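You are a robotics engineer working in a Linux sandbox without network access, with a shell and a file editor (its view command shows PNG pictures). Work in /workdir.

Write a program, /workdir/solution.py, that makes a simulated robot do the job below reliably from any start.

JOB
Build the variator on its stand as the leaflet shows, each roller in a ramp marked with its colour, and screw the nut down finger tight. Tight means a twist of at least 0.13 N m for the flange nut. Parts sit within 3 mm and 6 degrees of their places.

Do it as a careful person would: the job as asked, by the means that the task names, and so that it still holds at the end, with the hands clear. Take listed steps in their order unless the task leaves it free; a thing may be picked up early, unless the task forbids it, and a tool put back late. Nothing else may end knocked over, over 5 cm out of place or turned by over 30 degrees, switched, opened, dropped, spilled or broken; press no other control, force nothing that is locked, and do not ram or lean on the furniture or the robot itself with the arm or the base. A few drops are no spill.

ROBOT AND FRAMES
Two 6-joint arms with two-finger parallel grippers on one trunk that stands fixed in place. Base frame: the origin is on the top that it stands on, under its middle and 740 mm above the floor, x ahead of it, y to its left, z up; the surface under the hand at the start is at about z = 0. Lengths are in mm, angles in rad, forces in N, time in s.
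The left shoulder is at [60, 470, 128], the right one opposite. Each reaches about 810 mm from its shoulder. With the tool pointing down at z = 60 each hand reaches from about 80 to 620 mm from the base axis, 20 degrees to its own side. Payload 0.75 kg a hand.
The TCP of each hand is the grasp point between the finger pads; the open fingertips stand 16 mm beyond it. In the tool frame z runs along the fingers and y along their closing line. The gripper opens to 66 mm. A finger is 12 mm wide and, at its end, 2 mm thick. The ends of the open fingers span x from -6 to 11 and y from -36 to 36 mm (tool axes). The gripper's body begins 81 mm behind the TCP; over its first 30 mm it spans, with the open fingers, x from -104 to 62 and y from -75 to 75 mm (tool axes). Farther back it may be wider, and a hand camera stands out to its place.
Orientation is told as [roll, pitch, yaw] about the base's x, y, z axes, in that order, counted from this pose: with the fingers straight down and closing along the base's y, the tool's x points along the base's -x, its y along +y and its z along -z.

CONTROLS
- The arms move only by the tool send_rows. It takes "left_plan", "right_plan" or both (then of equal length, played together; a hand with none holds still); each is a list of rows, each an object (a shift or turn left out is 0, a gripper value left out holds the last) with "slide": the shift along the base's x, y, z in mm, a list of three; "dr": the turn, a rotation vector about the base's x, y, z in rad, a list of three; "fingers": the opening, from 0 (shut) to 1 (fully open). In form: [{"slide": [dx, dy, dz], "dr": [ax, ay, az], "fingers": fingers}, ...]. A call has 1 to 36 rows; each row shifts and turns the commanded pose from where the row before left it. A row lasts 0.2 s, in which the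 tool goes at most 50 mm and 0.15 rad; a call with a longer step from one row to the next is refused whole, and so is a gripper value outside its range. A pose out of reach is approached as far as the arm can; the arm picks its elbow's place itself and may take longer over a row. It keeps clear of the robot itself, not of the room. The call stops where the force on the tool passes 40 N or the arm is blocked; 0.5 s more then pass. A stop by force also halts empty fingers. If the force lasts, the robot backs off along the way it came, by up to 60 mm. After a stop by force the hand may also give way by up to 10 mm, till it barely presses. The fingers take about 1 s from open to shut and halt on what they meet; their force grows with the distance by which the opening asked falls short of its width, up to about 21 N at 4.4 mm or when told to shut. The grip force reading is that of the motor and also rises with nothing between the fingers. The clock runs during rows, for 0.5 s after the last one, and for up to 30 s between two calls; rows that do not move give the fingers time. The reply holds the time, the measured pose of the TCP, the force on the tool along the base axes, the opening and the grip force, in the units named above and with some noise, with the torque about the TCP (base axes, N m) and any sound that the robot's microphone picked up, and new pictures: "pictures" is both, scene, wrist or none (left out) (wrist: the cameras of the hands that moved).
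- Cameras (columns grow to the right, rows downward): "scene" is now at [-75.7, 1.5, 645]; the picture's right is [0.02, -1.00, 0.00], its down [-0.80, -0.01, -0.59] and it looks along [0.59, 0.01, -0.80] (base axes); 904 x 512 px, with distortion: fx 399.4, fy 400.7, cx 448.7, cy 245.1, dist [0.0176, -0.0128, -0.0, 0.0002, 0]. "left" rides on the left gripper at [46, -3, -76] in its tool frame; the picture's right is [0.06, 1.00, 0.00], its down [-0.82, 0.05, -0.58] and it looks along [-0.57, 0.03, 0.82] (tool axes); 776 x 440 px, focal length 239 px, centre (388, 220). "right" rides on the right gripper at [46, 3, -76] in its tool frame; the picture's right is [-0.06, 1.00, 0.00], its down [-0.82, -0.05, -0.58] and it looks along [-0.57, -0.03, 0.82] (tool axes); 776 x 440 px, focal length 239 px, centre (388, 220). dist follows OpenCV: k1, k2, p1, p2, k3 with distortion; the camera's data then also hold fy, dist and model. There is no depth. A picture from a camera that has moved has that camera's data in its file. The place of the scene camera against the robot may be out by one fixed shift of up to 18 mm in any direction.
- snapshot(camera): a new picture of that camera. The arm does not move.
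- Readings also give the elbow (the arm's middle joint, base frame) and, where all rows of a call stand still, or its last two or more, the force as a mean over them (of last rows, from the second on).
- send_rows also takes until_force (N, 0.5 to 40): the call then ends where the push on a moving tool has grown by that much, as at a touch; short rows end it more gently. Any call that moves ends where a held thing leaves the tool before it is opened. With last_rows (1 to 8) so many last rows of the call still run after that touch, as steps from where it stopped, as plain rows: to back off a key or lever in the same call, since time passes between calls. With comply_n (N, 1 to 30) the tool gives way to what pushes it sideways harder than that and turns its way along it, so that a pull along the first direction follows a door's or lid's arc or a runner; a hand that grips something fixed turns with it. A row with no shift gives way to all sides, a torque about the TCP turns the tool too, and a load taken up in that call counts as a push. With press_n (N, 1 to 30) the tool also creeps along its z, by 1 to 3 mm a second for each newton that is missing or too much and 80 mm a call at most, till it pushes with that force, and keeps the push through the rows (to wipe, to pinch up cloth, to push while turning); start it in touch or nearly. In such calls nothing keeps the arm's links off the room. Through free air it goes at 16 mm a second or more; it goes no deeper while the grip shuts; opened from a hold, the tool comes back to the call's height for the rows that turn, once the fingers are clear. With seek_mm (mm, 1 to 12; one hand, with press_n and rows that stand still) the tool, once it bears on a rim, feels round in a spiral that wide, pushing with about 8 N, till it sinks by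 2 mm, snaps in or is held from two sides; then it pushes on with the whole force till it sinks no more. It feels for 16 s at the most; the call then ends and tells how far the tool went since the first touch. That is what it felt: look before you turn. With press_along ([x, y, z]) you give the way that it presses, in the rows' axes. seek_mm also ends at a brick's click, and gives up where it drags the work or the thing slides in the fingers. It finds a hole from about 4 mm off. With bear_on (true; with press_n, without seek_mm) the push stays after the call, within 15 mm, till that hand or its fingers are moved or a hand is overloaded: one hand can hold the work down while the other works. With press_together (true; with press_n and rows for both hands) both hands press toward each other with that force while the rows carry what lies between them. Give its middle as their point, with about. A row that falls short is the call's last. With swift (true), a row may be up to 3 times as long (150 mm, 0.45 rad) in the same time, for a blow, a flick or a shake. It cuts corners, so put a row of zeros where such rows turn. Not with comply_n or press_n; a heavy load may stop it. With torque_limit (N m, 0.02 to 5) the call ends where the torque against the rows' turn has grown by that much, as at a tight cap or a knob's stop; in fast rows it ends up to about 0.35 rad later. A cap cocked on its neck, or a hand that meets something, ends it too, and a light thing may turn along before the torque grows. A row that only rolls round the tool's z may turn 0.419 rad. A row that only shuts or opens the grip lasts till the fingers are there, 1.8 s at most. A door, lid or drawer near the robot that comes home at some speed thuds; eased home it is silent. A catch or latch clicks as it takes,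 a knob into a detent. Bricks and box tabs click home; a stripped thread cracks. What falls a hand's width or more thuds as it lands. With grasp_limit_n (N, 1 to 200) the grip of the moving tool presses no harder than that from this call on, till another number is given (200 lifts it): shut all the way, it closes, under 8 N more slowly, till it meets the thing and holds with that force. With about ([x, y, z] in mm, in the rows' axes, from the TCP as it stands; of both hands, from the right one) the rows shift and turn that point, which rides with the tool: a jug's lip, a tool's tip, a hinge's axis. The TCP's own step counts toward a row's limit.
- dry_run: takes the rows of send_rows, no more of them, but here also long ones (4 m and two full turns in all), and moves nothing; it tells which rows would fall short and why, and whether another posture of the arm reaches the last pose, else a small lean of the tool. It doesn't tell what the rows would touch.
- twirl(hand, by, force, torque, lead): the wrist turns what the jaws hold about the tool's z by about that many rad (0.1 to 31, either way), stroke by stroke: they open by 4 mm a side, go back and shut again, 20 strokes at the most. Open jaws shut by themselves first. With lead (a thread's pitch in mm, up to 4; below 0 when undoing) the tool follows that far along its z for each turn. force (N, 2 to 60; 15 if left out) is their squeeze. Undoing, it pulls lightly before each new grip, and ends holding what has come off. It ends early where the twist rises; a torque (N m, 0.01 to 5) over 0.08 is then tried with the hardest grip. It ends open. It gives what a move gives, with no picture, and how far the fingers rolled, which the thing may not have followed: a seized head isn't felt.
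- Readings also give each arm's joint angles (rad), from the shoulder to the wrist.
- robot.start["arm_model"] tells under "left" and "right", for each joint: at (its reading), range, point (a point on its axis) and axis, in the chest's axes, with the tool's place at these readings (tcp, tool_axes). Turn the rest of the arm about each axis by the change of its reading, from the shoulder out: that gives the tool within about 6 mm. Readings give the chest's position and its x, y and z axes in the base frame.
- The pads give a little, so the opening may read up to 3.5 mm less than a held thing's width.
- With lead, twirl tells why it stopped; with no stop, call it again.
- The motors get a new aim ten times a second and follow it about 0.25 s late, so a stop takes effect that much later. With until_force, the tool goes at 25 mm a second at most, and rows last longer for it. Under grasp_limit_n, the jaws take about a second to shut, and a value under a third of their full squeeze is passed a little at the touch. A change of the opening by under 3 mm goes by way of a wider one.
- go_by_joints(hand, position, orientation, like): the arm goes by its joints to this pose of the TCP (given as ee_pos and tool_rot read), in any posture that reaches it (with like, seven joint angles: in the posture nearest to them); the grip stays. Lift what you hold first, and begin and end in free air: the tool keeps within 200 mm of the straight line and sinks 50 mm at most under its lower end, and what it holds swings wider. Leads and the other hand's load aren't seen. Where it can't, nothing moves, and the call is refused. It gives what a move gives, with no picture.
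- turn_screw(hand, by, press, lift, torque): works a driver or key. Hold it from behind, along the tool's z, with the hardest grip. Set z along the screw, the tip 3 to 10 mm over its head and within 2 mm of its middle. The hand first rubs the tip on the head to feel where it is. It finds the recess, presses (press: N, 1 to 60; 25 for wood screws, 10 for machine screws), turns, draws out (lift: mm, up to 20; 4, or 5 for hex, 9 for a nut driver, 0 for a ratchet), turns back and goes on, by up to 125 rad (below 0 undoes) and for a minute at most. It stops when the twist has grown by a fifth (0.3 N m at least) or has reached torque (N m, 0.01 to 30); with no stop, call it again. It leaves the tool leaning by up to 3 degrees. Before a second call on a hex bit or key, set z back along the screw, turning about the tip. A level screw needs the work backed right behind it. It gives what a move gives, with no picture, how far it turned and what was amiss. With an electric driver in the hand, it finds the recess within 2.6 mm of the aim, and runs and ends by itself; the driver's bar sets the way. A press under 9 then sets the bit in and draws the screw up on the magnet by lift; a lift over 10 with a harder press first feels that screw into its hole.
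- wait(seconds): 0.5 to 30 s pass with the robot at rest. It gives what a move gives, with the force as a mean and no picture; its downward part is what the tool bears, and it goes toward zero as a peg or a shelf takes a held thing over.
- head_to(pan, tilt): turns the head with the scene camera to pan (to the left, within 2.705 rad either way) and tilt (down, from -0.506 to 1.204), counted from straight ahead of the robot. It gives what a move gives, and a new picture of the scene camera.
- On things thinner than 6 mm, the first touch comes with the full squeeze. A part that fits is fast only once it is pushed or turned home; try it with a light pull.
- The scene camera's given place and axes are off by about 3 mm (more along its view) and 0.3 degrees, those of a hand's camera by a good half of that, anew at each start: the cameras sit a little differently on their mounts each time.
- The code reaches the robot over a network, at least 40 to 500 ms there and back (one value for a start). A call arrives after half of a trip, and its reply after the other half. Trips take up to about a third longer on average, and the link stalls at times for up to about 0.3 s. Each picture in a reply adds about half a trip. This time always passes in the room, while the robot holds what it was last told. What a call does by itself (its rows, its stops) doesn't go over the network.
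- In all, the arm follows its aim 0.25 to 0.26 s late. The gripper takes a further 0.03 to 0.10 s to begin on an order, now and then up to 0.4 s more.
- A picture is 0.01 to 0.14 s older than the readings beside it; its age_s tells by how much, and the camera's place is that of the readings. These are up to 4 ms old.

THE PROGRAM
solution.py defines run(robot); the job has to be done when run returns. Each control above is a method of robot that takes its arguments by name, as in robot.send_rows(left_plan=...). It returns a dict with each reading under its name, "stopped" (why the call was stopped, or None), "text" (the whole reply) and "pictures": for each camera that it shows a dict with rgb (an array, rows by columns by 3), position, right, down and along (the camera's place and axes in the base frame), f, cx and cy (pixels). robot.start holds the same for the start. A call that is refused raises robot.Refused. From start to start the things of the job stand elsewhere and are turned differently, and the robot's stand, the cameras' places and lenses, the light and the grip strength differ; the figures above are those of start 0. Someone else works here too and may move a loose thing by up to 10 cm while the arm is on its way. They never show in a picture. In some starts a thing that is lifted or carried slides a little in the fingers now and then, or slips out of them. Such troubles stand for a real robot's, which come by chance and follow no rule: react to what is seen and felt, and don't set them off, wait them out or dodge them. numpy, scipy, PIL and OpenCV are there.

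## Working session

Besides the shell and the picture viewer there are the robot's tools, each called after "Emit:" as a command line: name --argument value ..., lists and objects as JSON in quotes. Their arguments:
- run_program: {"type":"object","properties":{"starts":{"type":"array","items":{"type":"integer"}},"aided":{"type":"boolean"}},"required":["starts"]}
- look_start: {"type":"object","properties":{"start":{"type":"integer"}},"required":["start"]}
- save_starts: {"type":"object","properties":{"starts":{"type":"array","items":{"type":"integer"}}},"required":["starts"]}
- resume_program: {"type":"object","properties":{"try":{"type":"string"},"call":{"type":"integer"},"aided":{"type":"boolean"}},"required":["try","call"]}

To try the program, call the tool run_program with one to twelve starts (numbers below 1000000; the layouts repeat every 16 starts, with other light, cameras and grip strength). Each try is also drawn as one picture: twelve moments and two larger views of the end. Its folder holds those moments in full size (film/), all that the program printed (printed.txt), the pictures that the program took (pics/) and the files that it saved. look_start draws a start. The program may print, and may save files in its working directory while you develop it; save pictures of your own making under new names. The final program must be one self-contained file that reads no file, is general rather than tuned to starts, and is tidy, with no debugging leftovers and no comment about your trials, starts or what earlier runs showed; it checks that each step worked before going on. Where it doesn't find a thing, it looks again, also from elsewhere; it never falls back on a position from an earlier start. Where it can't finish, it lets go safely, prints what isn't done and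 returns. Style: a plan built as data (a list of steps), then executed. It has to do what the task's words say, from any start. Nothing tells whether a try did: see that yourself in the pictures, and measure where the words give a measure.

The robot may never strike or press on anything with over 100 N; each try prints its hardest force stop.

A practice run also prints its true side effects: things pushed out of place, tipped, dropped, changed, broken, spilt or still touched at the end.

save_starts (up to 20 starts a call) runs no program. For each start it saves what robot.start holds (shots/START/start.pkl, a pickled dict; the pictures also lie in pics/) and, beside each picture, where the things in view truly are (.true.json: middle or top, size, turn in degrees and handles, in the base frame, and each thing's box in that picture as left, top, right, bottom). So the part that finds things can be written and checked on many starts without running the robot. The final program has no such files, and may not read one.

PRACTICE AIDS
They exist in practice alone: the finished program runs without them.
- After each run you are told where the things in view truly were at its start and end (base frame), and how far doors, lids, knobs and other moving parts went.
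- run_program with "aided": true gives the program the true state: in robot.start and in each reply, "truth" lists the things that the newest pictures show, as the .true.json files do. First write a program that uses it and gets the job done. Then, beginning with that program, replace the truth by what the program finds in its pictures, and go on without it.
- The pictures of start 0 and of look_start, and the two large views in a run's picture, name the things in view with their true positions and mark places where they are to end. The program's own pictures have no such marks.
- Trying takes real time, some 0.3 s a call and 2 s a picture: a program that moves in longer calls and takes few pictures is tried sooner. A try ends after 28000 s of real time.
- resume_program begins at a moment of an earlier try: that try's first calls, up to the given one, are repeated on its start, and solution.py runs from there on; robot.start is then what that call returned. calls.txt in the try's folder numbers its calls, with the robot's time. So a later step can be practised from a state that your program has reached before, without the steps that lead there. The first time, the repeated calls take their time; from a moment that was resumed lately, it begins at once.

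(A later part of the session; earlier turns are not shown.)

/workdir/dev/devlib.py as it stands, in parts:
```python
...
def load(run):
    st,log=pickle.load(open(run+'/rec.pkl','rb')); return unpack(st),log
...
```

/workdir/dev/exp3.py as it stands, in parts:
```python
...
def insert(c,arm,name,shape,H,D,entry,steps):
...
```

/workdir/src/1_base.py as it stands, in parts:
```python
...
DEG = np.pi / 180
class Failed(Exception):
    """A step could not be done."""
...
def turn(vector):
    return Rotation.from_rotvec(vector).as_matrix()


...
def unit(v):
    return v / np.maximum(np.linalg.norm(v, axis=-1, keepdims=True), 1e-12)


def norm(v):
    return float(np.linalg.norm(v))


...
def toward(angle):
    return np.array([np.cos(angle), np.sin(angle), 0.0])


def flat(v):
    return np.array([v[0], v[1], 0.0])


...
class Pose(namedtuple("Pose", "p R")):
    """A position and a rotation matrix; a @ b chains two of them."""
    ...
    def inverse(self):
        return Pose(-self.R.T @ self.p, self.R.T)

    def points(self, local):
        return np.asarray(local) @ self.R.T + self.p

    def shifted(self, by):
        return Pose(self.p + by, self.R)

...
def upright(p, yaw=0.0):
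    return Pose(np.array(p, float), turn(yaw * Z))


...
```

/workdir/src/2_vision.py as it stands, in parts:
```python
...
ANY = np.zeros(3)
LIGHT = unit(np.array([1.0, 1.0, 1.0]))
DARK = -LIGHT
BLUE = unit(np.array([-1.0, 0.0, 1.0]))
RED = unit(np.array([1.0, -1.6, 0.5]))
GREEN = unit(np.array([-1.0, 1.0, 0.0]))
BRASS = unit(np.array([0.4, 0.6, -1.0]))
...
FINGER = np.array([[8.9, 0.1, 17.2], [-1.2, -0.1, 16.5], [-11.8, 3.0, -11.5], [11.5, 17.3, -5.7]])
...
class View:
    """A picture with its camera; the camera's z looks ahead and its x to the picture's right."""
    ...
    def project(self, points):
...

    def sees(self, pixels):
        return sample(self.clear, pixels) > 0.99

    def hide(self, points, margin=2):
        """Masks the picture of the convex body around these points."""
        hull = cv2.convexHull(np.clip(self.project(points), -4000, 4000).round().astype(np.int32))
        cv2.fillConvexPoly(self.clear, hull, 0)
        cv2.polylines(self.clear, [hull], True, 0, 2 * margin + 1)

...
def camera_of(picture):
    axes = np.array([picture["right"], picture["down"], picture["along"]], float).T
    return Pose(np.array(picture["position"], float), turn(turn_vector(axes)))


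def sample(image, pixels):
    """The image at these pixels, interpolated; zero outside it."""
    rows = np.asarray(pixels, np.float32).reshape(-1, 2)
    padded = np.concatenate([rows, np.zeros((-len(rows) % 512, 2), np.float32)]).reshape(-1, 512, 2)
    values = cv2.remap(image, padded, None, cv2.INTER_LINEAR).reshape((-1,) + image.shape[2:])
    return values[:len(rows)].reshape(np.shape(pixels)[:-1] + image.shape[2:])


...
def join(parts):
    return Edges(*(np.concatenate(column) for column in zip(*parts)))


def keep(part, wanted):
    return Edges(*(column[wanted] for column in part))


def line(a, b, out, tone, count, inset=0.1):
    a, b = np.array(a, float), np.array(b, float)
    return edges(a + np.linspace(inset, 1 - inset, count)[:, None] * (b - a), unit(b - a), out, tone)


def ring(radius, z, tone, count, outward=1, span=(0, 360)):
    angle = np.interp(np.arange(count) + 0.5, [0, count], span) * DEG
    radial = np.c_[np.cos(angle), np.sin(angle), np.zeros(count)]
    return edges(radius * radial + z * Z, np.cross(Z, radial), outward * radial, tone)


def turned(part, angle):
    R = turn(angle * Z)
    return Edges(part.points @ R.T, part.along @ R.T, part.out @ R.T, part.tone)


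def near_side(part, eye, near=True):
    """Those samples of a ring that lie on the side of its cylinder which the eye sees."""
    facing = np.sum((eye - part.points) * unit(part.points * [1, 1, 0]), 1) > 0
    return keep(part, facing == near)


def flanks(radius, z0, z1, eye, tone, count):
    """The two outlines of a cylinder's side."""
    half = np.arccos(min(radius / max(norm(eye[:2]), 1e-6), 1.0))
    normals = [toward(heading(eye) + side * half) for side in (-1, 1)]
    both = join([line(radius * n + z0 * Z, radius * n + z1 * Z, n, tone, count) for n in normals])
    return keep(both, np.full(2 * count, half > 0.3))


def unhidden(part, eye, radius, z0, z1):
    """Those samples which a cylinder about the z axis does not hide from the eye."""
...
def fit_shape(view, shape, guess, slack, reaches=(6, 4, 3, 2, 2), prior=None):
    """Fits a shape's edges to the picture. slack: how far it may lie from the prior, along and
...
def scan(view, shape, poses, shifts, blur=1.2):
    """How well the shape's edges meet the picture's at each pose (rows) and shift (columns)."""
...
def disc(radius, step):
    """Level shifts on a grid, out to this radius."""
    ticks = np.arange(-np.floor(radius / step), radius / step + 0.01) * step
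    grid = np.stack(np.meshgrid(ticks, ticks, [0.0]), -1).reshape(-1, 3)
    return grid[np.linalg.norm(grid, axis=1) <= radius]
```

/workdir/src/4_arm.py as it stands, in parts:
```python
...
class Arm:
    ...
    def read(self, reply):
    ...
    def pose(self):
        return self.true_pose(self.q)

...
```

View /workdir/v/a.png

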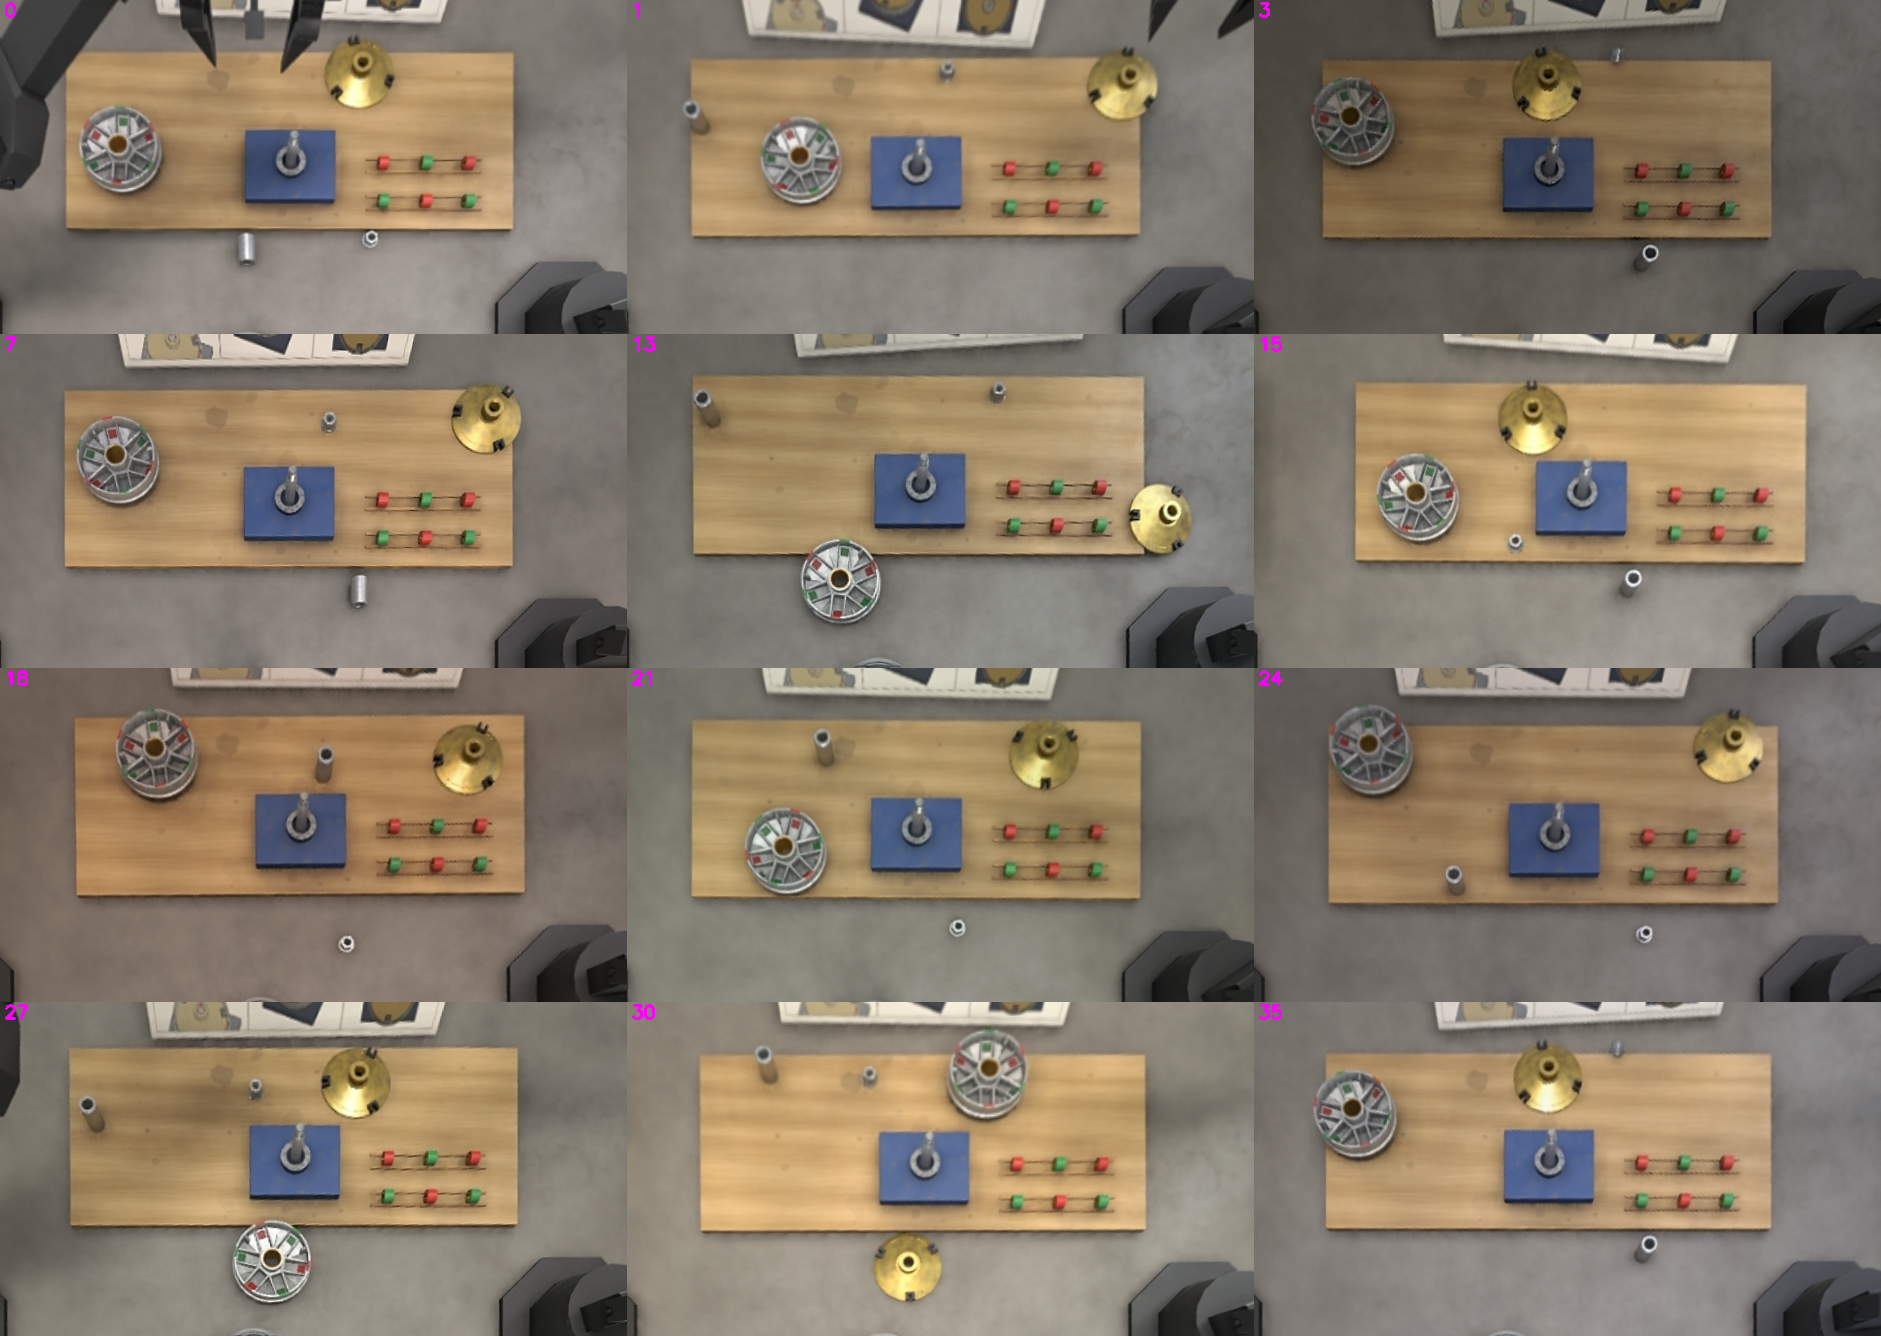

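```bash
cd /workdir && ls -l --time-style=full-iso runs/006*/solution.py runs/006*/log.pkl | awk '{print $7,$9}' | cut -c1-8,19-; tail -qn1 runs/006*/calls.txt; python - <<'E'
import pickle
st,log=pickle.load(open('runs/013_start4/rec.pkl','rb'))
t=0;rows=0;n=0;tt=0
for name,a,r in log:
    if 't' in r and name=='send_rows':
        k=len(a.get('right_plan',a.get('left_plan')))
        if n<45: print(k,a.get('pictures'),round(r['t']-t,2),end=' | ')
        n+=1; rows+=k; t=r['t']
print(rows,n,t)
E
```

```text
14:29:15 runs/006_start12/log.pkl
14:26:45 runs/006_start12/solution.py
14:29:26 runs/006_start2/log.pkl
14:26:44 runs/006_start2/solution.py
14:29:33 runs/006_start5/log.pkl
14:26:45 runs/006_start5/solution.py
46 87.5 s send_rows
46 95.6 s send_rows
46 100.9 s send_rows
10 none 2.7 | 14 wrist 3.9 | 13 wrist 3.7 | 20 wrist 5.1 | 21 wrist 5.2 | 6 wrist 2.1 | 4 wrist 1.7 | 5 wrist 2.0 | 6 none 2.1 | 4 none 1.6 | 4 none 1.5 | 1 None 1.8 | 6 wrist 2.0 | 9 wrist 2.7 | 5 none 1.9 | 4 none 1.6 | 4 none 1.6 | 4 none 1.5 | 4 none 1.6 | 7 wrist 2.2 | 11 wrist 3.1 | 8 wrist 2.5 | 5 wrist 1.9 | 1 None 1.3 | 8 wrist 2.4 | 10 wrist 2.9 | 6 wrist 2.1 | 5 none 1.9 | 1 None 2.0 | 6 wrist 2.0 | 10 wrist 2.9 | 5 none 2.2 | 4 none 1.5 | 4 none 1.6 | 4 none 1.5 | 8 wrist 2.4 | 6 wrist 2.1 | 6 wrist 2.1 | 6 wrist 2.2 | 6 wrist 2.1 | 6 wrist 2.1 | 5 wrist 1.9 | 1 None 1.3 | 8 wrist 2.4 | 18 wrist 4.6 | 987 166 348.4
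```

```bash
cd /workdir
cat > src/3_shapes.py <<'E'


# ---------------------------------------------------------------- the things, as edge models
# Each takes the eye's place in the thing's own frame, whose origin is the middle of its foot.

BOARD = np.array([130.0, 330.0, 10.0])             # half depth, half width, top
LEAFLET_RISE = unit(np.array([0.5, 0.0, 1.0]))
SHAFT_TOP = 78.0


def board(eye):
    sides = []
    for normal, half, span in ((X, 130, 330), (-X, 130, 330), (Y, 330, 130), (-Y, 330, 130)):
        middle, across = half * normal + BOARD[2] * Z, span * np.cross(Z, normal)
        sides.append(line(middle - across, middle + across, normal, -BLUE, span // 6, 0.02))
    return join(sides)


def leaflet(eye):
    sides = [line(s * 210 * Y, s * 210 * Y + 200 * LEAFLET_RISE, s * Y, LIGHT, 15) for s in (-1, 1)]
    return join(sides + [line(-210 * Y, 210 * Y, -X, LIGHT, 40, 0.03)])


def stand_base(eye):
    sides = []
    for normal, half, span in ((X, 50, 65), (-X, 50, 65), (Y, 65, 50), (-Y, 65, 50)):
        middle = half * normal + (1.1 if eye @ normal > half else 13.4) * Z
        across = span * np.cross(Z, normal)
        sides.append(line(middle - across, middle + across, normal, BLUE, 24, 0.05))
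    return join(sides)


def shaft_end(eye):
    return join([flanks(5.95, 67, 75, eye, ANY, 5), near_side(ring(5.4, 76.7, ANY, 24), eye, False)])


def bare_stand(eye):
    low = join([stand_base(eye), ring(21.3, 22.6, -BLUE, 40), ring(13.1, 22.6, LIGHT, 24, -1)])
    return join([unhidden(low, eye, 8.5, 13, 78), flanks(7.3, 33, 61, eye, ANY, 10), shaft_end(eye)])


def sleeved_stand(eye):
    low = unhidden(join([stand_base(eye), ring(21.3, 22.6, -BLUE, 40)]), eye, 13, 13, 55)
    return join([unhidden(low, eye, 8.5, 13, 78), shaft_end(eye)])


def sleeve(eye):
    steep = abs(eye[2] - 19) > norm(eye[:2])
    parts = [flanks(12, 2, 36, eye, ANY, 6 if steep else 16)]
    for end, side in ((0, -1), (38, 1)):
        facing = side * (eye[2] - end) > 0
        if facing or not steep:
            parts.append(near_side(ring(12, end - 1.1 * side, LIGHT if steep else ANY, 32), eye))
        if facing:
            parts += [ring(10.6, end, ANY, 32), ring(7.35, end - 1.2 * side, LIGHT if steep else ANY, 24, -1)]
    return join(parts)


def pulley_sixth(tone):
    """One ramp, along x: the edges on the rim, and those down in the dish."""
    rim = [ring(radius, 27, step, count, outward, span)
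           for radius, outward in ((54.55, 1), (52.2, -1))
           for step, count, span in ((tone, 4, (-6.3, 6.3)), (ANY, 6, (10, 50)))]
    dish = [line([x, -5.85, z], [x, 5.85, z], out, tone, 4, 0.15) for x, z, out in ((39.05, 9.5, -X), (49.85, 12.1, X))]
    for side in (-1, 1):
        end = toward(side * 7.9 * DEG)
        rim.append(line(52.2 * end + 27 * Z, 54.55 * end + 27 * Z, side * Y, tone, 2, 0.35))
        dish.append(line([39.05, side * 5.85, 9.5], [49.85, side * 5.85, 12.1], side * Y, tone, 4, 0.15))
        dish += [line([22, side * y, 17.1], [48, side * y, 17.1], out * side * Y, LIGHT, 5)
                 for y, out in ((8.85, -1), (10.55, 1))]
    return join(rim), join(dish)


PULLEY_RIM, PULLEY_DISH = (join([turned(pulley_sixth((RED, GREEN)[k % 2])[level], k * 60 * DEG) for k in range(6)])
                           for level in (0, 1))


def pulley_rim(eye):
    return join([PULLEY_RIM, unhidden(ring(57, 2.95, ANY, 48), eye, 55.3, 4, 27)])


def pulley(eye):
    dish = unhidden(PULLEY_DISH, eye, 16.5, 11, 28)
    at_rim = dish.points + (27 - dish.points[:, 2:]) / (eye[2] - dish.points[:, 2:]) * (eye - dish.points)
    return join([pulley_rim(eye), keep(dish, np.linalg.norm(at_rim[:, :2], axis=1) < 51.5),
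                 ring(15.9, 28, LIGHT, 24), ring(13.8, 28, BRASS, 24)])


def roller(tone):
    def shape(eye):
        parts = [flanks(8.65, 0, 13.3, eye, tone, 8)]
        for end, side in ((0, -1), (13.3, 1)):
            averted = side * (eye[2] - end) < 0
            rim = near_side(ring(8.65, end, tone, 28), eye, averted)
            parts.append(rim._replace(out=rim.out * 0.01 + side * Z) if averted else rim)
        return join(parts)
    return shape


def plate(eye):
    parts = [ring(7.57, 20.5, LIGHT, 24, -1), near_side(ring(13.77, 20.5, LIGHT, 32), eye)]
    for angle in np.array([30, 150, 270]) * DEG:
        local = turn(-angle * Z) @ eye
        slide = [ring(50.6, 1, BRASS, 20, 1, (12, 108)), line([42.9, -2.8, 7.25], [42.9, 2.8, 7.25], X, ANY, 2, 0.3)]
        if local[0] > 39.2:
            slide.append(line([39.2, -6.9, 7.25], [39.2, 6.9, 7.25], -X, -BRASS, 6))
        for side in (-1, 1):
            y, slot = side * 6.9, side * 2.8
            flank = ([39.2, y, 7.25], [47.3, y, 7.25]) if side * local[1] < 6.9 else ([39.2, y, 5.1], [49.3, y, 1.5])
            slide += [line(*flank, side * Y, -BRASS, 5),
                      line([42.9, slot, 7.25], [50.35, slot, 7.25], -side * Y, ANY, 3, 0.25),
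                      line([50.35, slot, 7.25], [50.35, y, 7.25], X, ANY, 2, 0.3)]
        parts.append(turned(join(slide), angle))
    return join(parts)


def nut(eye):
    flats = [turned(line([8.5, -4.9, 11.6], [8.5, 4.9, 11.6], X, ANY, 5, 0.2), k * 60 * DEG) for k in range(6)]
    return join(flats + [ring(5.5, 11.6, LIGHT, 20, -1), unhidden(ring(12, 1.6, ANY, 32), eye, 9.9, 3, 11.6)])


def fingertips(width):
    def shape(eye):
        parts = []
        for side in (-1, 1):
            tip, heel, back, edge = FINGER * [1, side, 1] + side * width / 2 * Y
            parts += [line(tip, heel, -side * Y, DARK, 8, 0.2),
                      line(heel, heel + 0.6 * (back - heel), -side * Y, DARK, 16, 0.07),
                      line(tip, tip + 0.55 * (edge - tip), X + Z, DARK, 16)]
        return join(parts)
    return shape


# ---------------------------------------------------------------- the parts

# A way of lying on the bench: the tilt, the height of the middle, and the headings and spins that
# look different, all angles in degrees.
Rest = namedtuple("Rest", "tilt lift headings spins")

# width: between the fingers. grip: the height on its axis at which it is held, and depth: how far
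# the fingertips go beyond that. seat: the height of its foot on the stand.
Kind = namedtuple("Kind", "name shape tone radius height width grip depth seat rests")

SLEEVE = Kind("sleeve", sleeve, None, 12, 38, 24, 28, 6, 16.5,
              [Rest(0, 19, [0], [0]), Rest(90, 12, range(0, 180, 12), [0])])
PULLEY = Kind("pulley", pulley, None, 57, 28, 31.8, 24, 4.5, 24.2, [Rest(0, 14, [0], range(0, 120, 8))])
PLATE = Kind("ramp plate", plate, None, 51, 20.5, 27.5, 17.4, 3.5, 43.6, [Rest(0, 10.2, [0], range(0, 120, 8))])
NUT = Kind("flange nut", nut, None, 12, 11.6, 17, 7.6, 3.2, 65.4,
           [Rest(0, 5.8, [0], [0, 20, 40]), Rest(35, 8, range(0, 360, 30), [0, 30])])
RED_ROLLER, GREEN_ROLLER = (
    Kind(name, roller(tone), tone, 9, 13.3, 13.3, 6.65, 0, None, [Rest(90, 9, range(0, 180, 15), [0]), Rest(0, 6.7, [0], [0])])
    for name, tone in (("red roller", RED), ("green roller", GREEN)))


def middle_of(kind, pose):
    return pose.points(kind.height / 2 * Z)


def best_fit(view, shape, poses, radius, slack, tries=3):
    """Scans these poses over level shifts up to the radius, and fits the likeliest ones."""
    pixel = norm(poses[0].p - view.camera.p) / view.focal[0]
    step = max(1.3 * pixel, radius / 16)
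    shifts = disc(radius, step)
    scores = scan(view, shape, poses, shifts, 0.8 * step / pixel)
    reach = int(2 + 2 * step / pixel)
    fits = []
    for _ in range(tries):
        i, j = np.unravel_index(scores.argmax(), scores.shape)
        fits.append(fit_shape(view, shape, poses[i].shifted(shifts[j]), slack, (reach, reach, 3, 2, 2)))
        scores[i, np.linalg.norm(shifts - shifts[j], axis=1) < 3 * step] = 0
    return max(fits, key=lambda fit: fit.share)


def search(view, kind, spot, radius, floors):
    """The best fit of a part that lies in any of its ways near the line of sight to this spot."""
    fits = []
    for rest in kind.rests:
        turns = [turn(a * DEG * Z) @ turn(rest.tilt * DEG * Y) @ turn(b * DEG * Z)
                 for a in rest.headings for b in rest.spins]
        poses = [Pose(view.along_sight(spot, floor + rest.lift) - R[:, 2] * kind.height / 2, R)
                 for floor in floors for R in turns]
        lean = 0.2 if rest.tilt % 90 else 0.1 if kind.radius > 20 else 0.04
        fits.append(best_fit(view, kind.shape, poses, radius, [8, 8, 3, lean, lean, 0.2]))
    return max(fits, key=lambda fit: fit.share)
E
python - <<'E'
s=open('/workdir/src/2_vision.py').read()
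s=s.replace('''    def sees(self, pixels):''','''    def along_sight(self, point, z):
        """The point at this height that lies behind the same pixel."""
        return self.camera.p + (point - self.camera.p) * (z - self.camera.p[2]) / (point[2] - self.camera.p[2])

    def sees(self, pixels):''')
open('/workdir/src/2_vision.py','w').write(s)
E
cat > src/5_bench.py <<'E'


# ---------------------------------------------------------------- the bench, from the scene camera

CHART = np.stack(np.meshgrid(np.arange(50.0, 600, 2), np.arange(-540.0, 400, 2), [BOARD[2]], indexing="ij"), -1)[:, :, 0]

# An upright cylinder that the hands keep away from.
Post = namedtuple("Post", "p radius top")
ROBOT_POSTS = [Post(np.zeros(3), 62, 60), Post(np.zeros(3), 40, 700),
               Post(np.array([60.0, 470, 0]), 130, 130), Post(np.array([60.0, -470, 0]), 130, 130)]


def peaks(score, least, apart, count):
    """The places on the chart where the score is highest."""
    score, found = score.copy(), []
    while len(found) < count and score.max() > least:
        found.append(CHART[np.unravel_index(score.argmax(), score.shape)])
        score[np.linalg.norm(CHART - found[-1], axis=2) < apart] = 0
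    return found


def blurred(image, mm):
    return cv2.GaussianBlur(image.astype(np.float32), (0, 0), mm / 2)


class Bench:
    """Where the board, the stand and the leaflet are, and where the parts seem to lie."""

    def __init__(self, picture):
        self.camera = camera_of(picture)
        view = View(picture)
        red, _, blue = sample(view.rgb, view.project(CHART)).transpose(2, 0, 1)
        warmth = (red - blue) / (red + blue + 20)
        spot = CHART[np.unravel_index(blurred(warmth, 25).argmin(), warmth.shape)]
        wood = cv2.boxFilter(warmth, -1, (int(BOARD[1]), int(BOARD[0])), borderType=cv2.BORDER_CONSTANT)
        middle = flat(CHART[np.unravel_index(wood.argmax(), wood.shape)])
        poses = [upright(middle + dz * Z, a * DEG) for a in range(-12, 13, 2) for dz in (-12, 0, 12)]
        top = best_fit(view, board, poses, 40, [30, 30, 30, 1e-3, 1e-3, 0.1])
        self.camera = self.camera.shifted(-top.pose.p[2] * Z)
        self.board = upright(flat(top.pose.p), top.pose.yaw)
        view = View(picture, self.camera)
        poses = [upright(spot, self.board.yaw + a * DEG) for a in range(-90, 90, 10)]
        base = best_fit(view, stand_base, poses, 30, [20, 20, 0.1, 1e-3, 1e-3, 0.1])
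        if min(top.share, base.share) < 0.4:
            raise Failed("the board with the stand is not in view")
        self.stand = upright(flat(base.pose.p) + BOARD[2] * Z, base.pose.yaw)
        behind = self.board.points((BOARD[0] + 50) * X)
        poses = [upright(behind + y * Y, a * DEG) for a in range(-12, 13, 3) for y in (-100, 0, 100)]
        sheet = best_fit(view, leaflet, poses, 70, [30, 30, 1, 0.01, 0.05, 0.1])
        self.leaflet = sheet.pose if sheet.share > 0.3 else self.board @ upright((BOARD[0] + 15) * X)
        self.debug = top, base, sheet
        self.spots, self.posts, self.rails = {}, [], []

    def off_board(self, points):
        """How far these points lie beyond the board's edge; below 0 on it."""
        return np.max(abs(self.board.inverse().points(points)[..., :2]) - BOARD[:2], -1)

    def floor(self, points):
        return np.where(self.off_board(points) < 0, BOARD[2], 0.0)

    def floors(self, spot, radius):
        """The heights on which a thing near this spot may lie."""
        off = self.off_board(spot)
        return [z for z, possible in ((0.0, off > -radius), (BOARD[2], off < radius)) if possible]

    def survey(self, picture, loose):
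        """Lists for each kind of part the spots where one may lie, the likeliest first."""
        view = View(picture, self.camera)
        chart = sample(view.rgb, view.project(CHART))
        view.hide(self.leaflet.points([s * 215 * Y + t * LEAFLET_RISE for s in (-1, 1) for t in (-4, 300)]))
        view.hide(self.stand.points([[x, y, z] for x in (-52, 52) for y in (-67, 67) for z in (0, 14)]), 1)
        view.hide(self.stand.points(cylinder(12, SHAFT_TOP)))
        if PULLEY not in loose:
            view.hide(self.stand.points(cylinder(58, 60)))
        for post in ROBOT_POSTS:
            view.hide(post.p + cylinder(post.radius + 5, min(post.top, 400)))
        self.spots, self.posts = {}, []

        def free():
            return view.sees(view.project(CHART))

        light = chart.sum(2) + 20
        busy = np.hypot(*np.gradient(np.log(light))) * blurred(free(), 3) ** 8
        brass = (2 * chart[..., 1] - chart[..., 0] - chart[..., 2]) / light
        for kind, score in ((PULLEY, blurred(busy, 22)), (PLATE, blurred(brass, 20) - blurred(brass, 60))):
            if kind in loose:
                fits = [search(view, kind, spot, 24, self.floors(spot, 50)) for spot in peaks(score * free(), 0, 60, 2)]
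                fits.sort(key=lambda fit: -fit.share)
                self.debug += tuple(fits)
                self.spots[kind.name] = [middle_of(kind, fit.pose) for fit in fits]
                self.posts.append(Post(fits[0].pose.p, kind.radius, fits[0].pose.p[2] + kind.height + 3))
                view.hide(fits[0].pose.points(cylinder(kind.radius, kind.height)))

        plain = cv2.medianBlur(chart.astype(np.uint8), 23).astype(np.float32)
        change = (chart - plain) / (plain.sum(2, keepdims=True) / 3 + 10)
        hue = (chart[..., 0] - chart[..., 1]) / (chart[..., 0] + chart[..., 1] + 10)
        hue = blurred(hue - (plain[..., 0] - plain[..., 1]) / (plain[..., 0] + plain[..., 1] + 10), 3.5) * free()
        for kind, sign in ((RED_ROLLER, 1), (GREEN_ROLLER, -1)):
            self.spots[kind.name] = []
            for spot in peaks(sign * hue, 0.13, 16, 5):
                self.spots[kind.name].append(view.along_sight(spot, self.floor(spot) + 9))
                view.hide(self.spots[kind.name][-1] + cylinder(13, 18) - 9 * Z)
        size = blurred(np.linalg.norm(change, axis=2), 2)
        size = blurred(cv2.morphologyEx(size, cv2.MORPH_OPEN, np.ones((5, 5), np.uint8)), 4) * free()
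        self.size = size
        self.small = peaks(size, 0.05, 30, 6)
        for kind in (SLEEVE, NUT):
            if kind in loose:
                fits = [search(view, kind, spot, 14, self.floors(spot, 25)) for spot in self.small]
                self.spots[kind.name] = fits


def cylinder(radius, top):
    return np.concatenate([ring(radius, z, ANY, 16).points for z in (0, top)])
E
cat > dev/sv.py <<'E'
import sys,time; sys.path.insert(0,'dev')
from devlib import *
NAME={'sleeve':'steel sleeve','pulley':'variator pulley','ramp plate':'ramp plate','flange nut':'flange nut'}
def truth_of(s):
    T={}
    for k in range(s%16,64,16):
        for f in glob.glob(f'shots/{k}/pics/*.true.json'):
            j=json.load(open(f)); j=j if isinstance(j,list) else j.get('things',j.get('truth'))
            for t in j: T.setdefault(t['name'],t)
    return T
if __name__=='__main__':
  ims=[]
  for s in [int(a) for a in sys.argv[1:]]:
    st=pickle.load(open(f'shots/{s}/start.pkl','rb')); T=truth_of(s); t0=time.time()
    try: b=Bench(st['pictures']['scene'])
    except Failed as e: print(s,e); continue
    t1=time.time(); b.survey(st['pictures']['scene'],[SLEEVE,PULLEY,PLATE,NUT]); t2=time.time()
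    off=flat(b.stand.p-T['variator stand']['centre'])
    o=f"{s:2d} t {t1-t0:.1f} {t2-t1:.1f} off{off[:2].round()} dz{b.camera.p[2]-st['pictures']['scene']['position'][2]:.0f} sh"+' '.join('%.2f'%f.share for f in b.debug)+f" leaf{(b.leaflet.p-off)[:2].round()} R{len(b.spots['red roller'])}G{len(b.spots['green roller'])}"
    for k in('pulley','ramp plate'): o+=' %s %.0f'%(k[-5:],norm(flat(b.spots[k][0]-off-T[NAME[k]]['centre'])))
    o+=' | '+' '.join('%.2f'%b.size[int((p[0]-50)/2),int((p[1]+540)/2)] for p in b.small)
    for k,K in(('sleeve',SLEEVE),('flange nut',NUT)):
        o+=' | '+' '.join('%.2f%s'%(f.share,'*' if norm(flat(middle_of(K,f.pose)-off-T[NAME[k]]['centre']))<25 else '') for f in b.spots[k])
    print(o)
E
python dev/sv.py 0 1 2 3 4 5 6 7 8 9 10 11 12 13 14 15 19 35
```

```text
 0 t 1.1 3.4 off[4. 7.] dz-11 sh0.89 1.00 0.71 0.70 0.20 0.75 0.22 leaf[528. -76.] R3G3 ulley 1 plate 1 | 0.83 0.78 0.63 0.54 0.44 0.43 | 0.69 0.76 0.64 0.64 0.43 0.49 | 0.33 0.44 0.46 1.00* 0.60 0.67
 1 t 0.8 2.6 off[-6.  9.] dz-13 sh0.89 1.00 0.99 0.64 0.10 0.81 0.20 leaf[501. -24.] R3G3 ulley 3 plate 1 | 0.89 0.85 0.80 0.41 0.38 0.37 | 0.48 0.62 0.45 0.73* 0.48 0.53 | 0.27 0.38 0.35 0.63 0.65 0.65
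 2 t 1.0 3.0 off[ 9. -3.] dz-11 sh0.95 1.00 0.93 0.75 0.25 0.75 0.26 leaf[521. -83.] R3G3 ulley 3 plate 1 | 0.81 0.68 0.47 0.44 0.44 0.43 | 0.63 0.75* 0.59 0.45 0.44 0.52 | 0.91* 0.56 0.65 0.68 0.65 0.56
 3 t 0.8 3.1 off[-10.   2.] dz-13 sh0.89 1.00 0.94 0.62 0.18 0.80 0.23 leaf[ 524. -106.] R3G3 ulley 8 plate 8 | 0.86 0.45 0.45 0.41 0.39 0.38 | 0.89* 0.39 0.52 0.59 0.42 0.54 | 0.70 0.48 0.54 0.74 0.69 0.62Traceback (most recent call last):
  File "/workdir/dev/sv.py", line 18, in <module>
    off=flat(b.stand.p-T['variator stand']['centre'])
                       ~^^^^^^^^^^^^^^^^^^
KeyError: 'variator stand'
```

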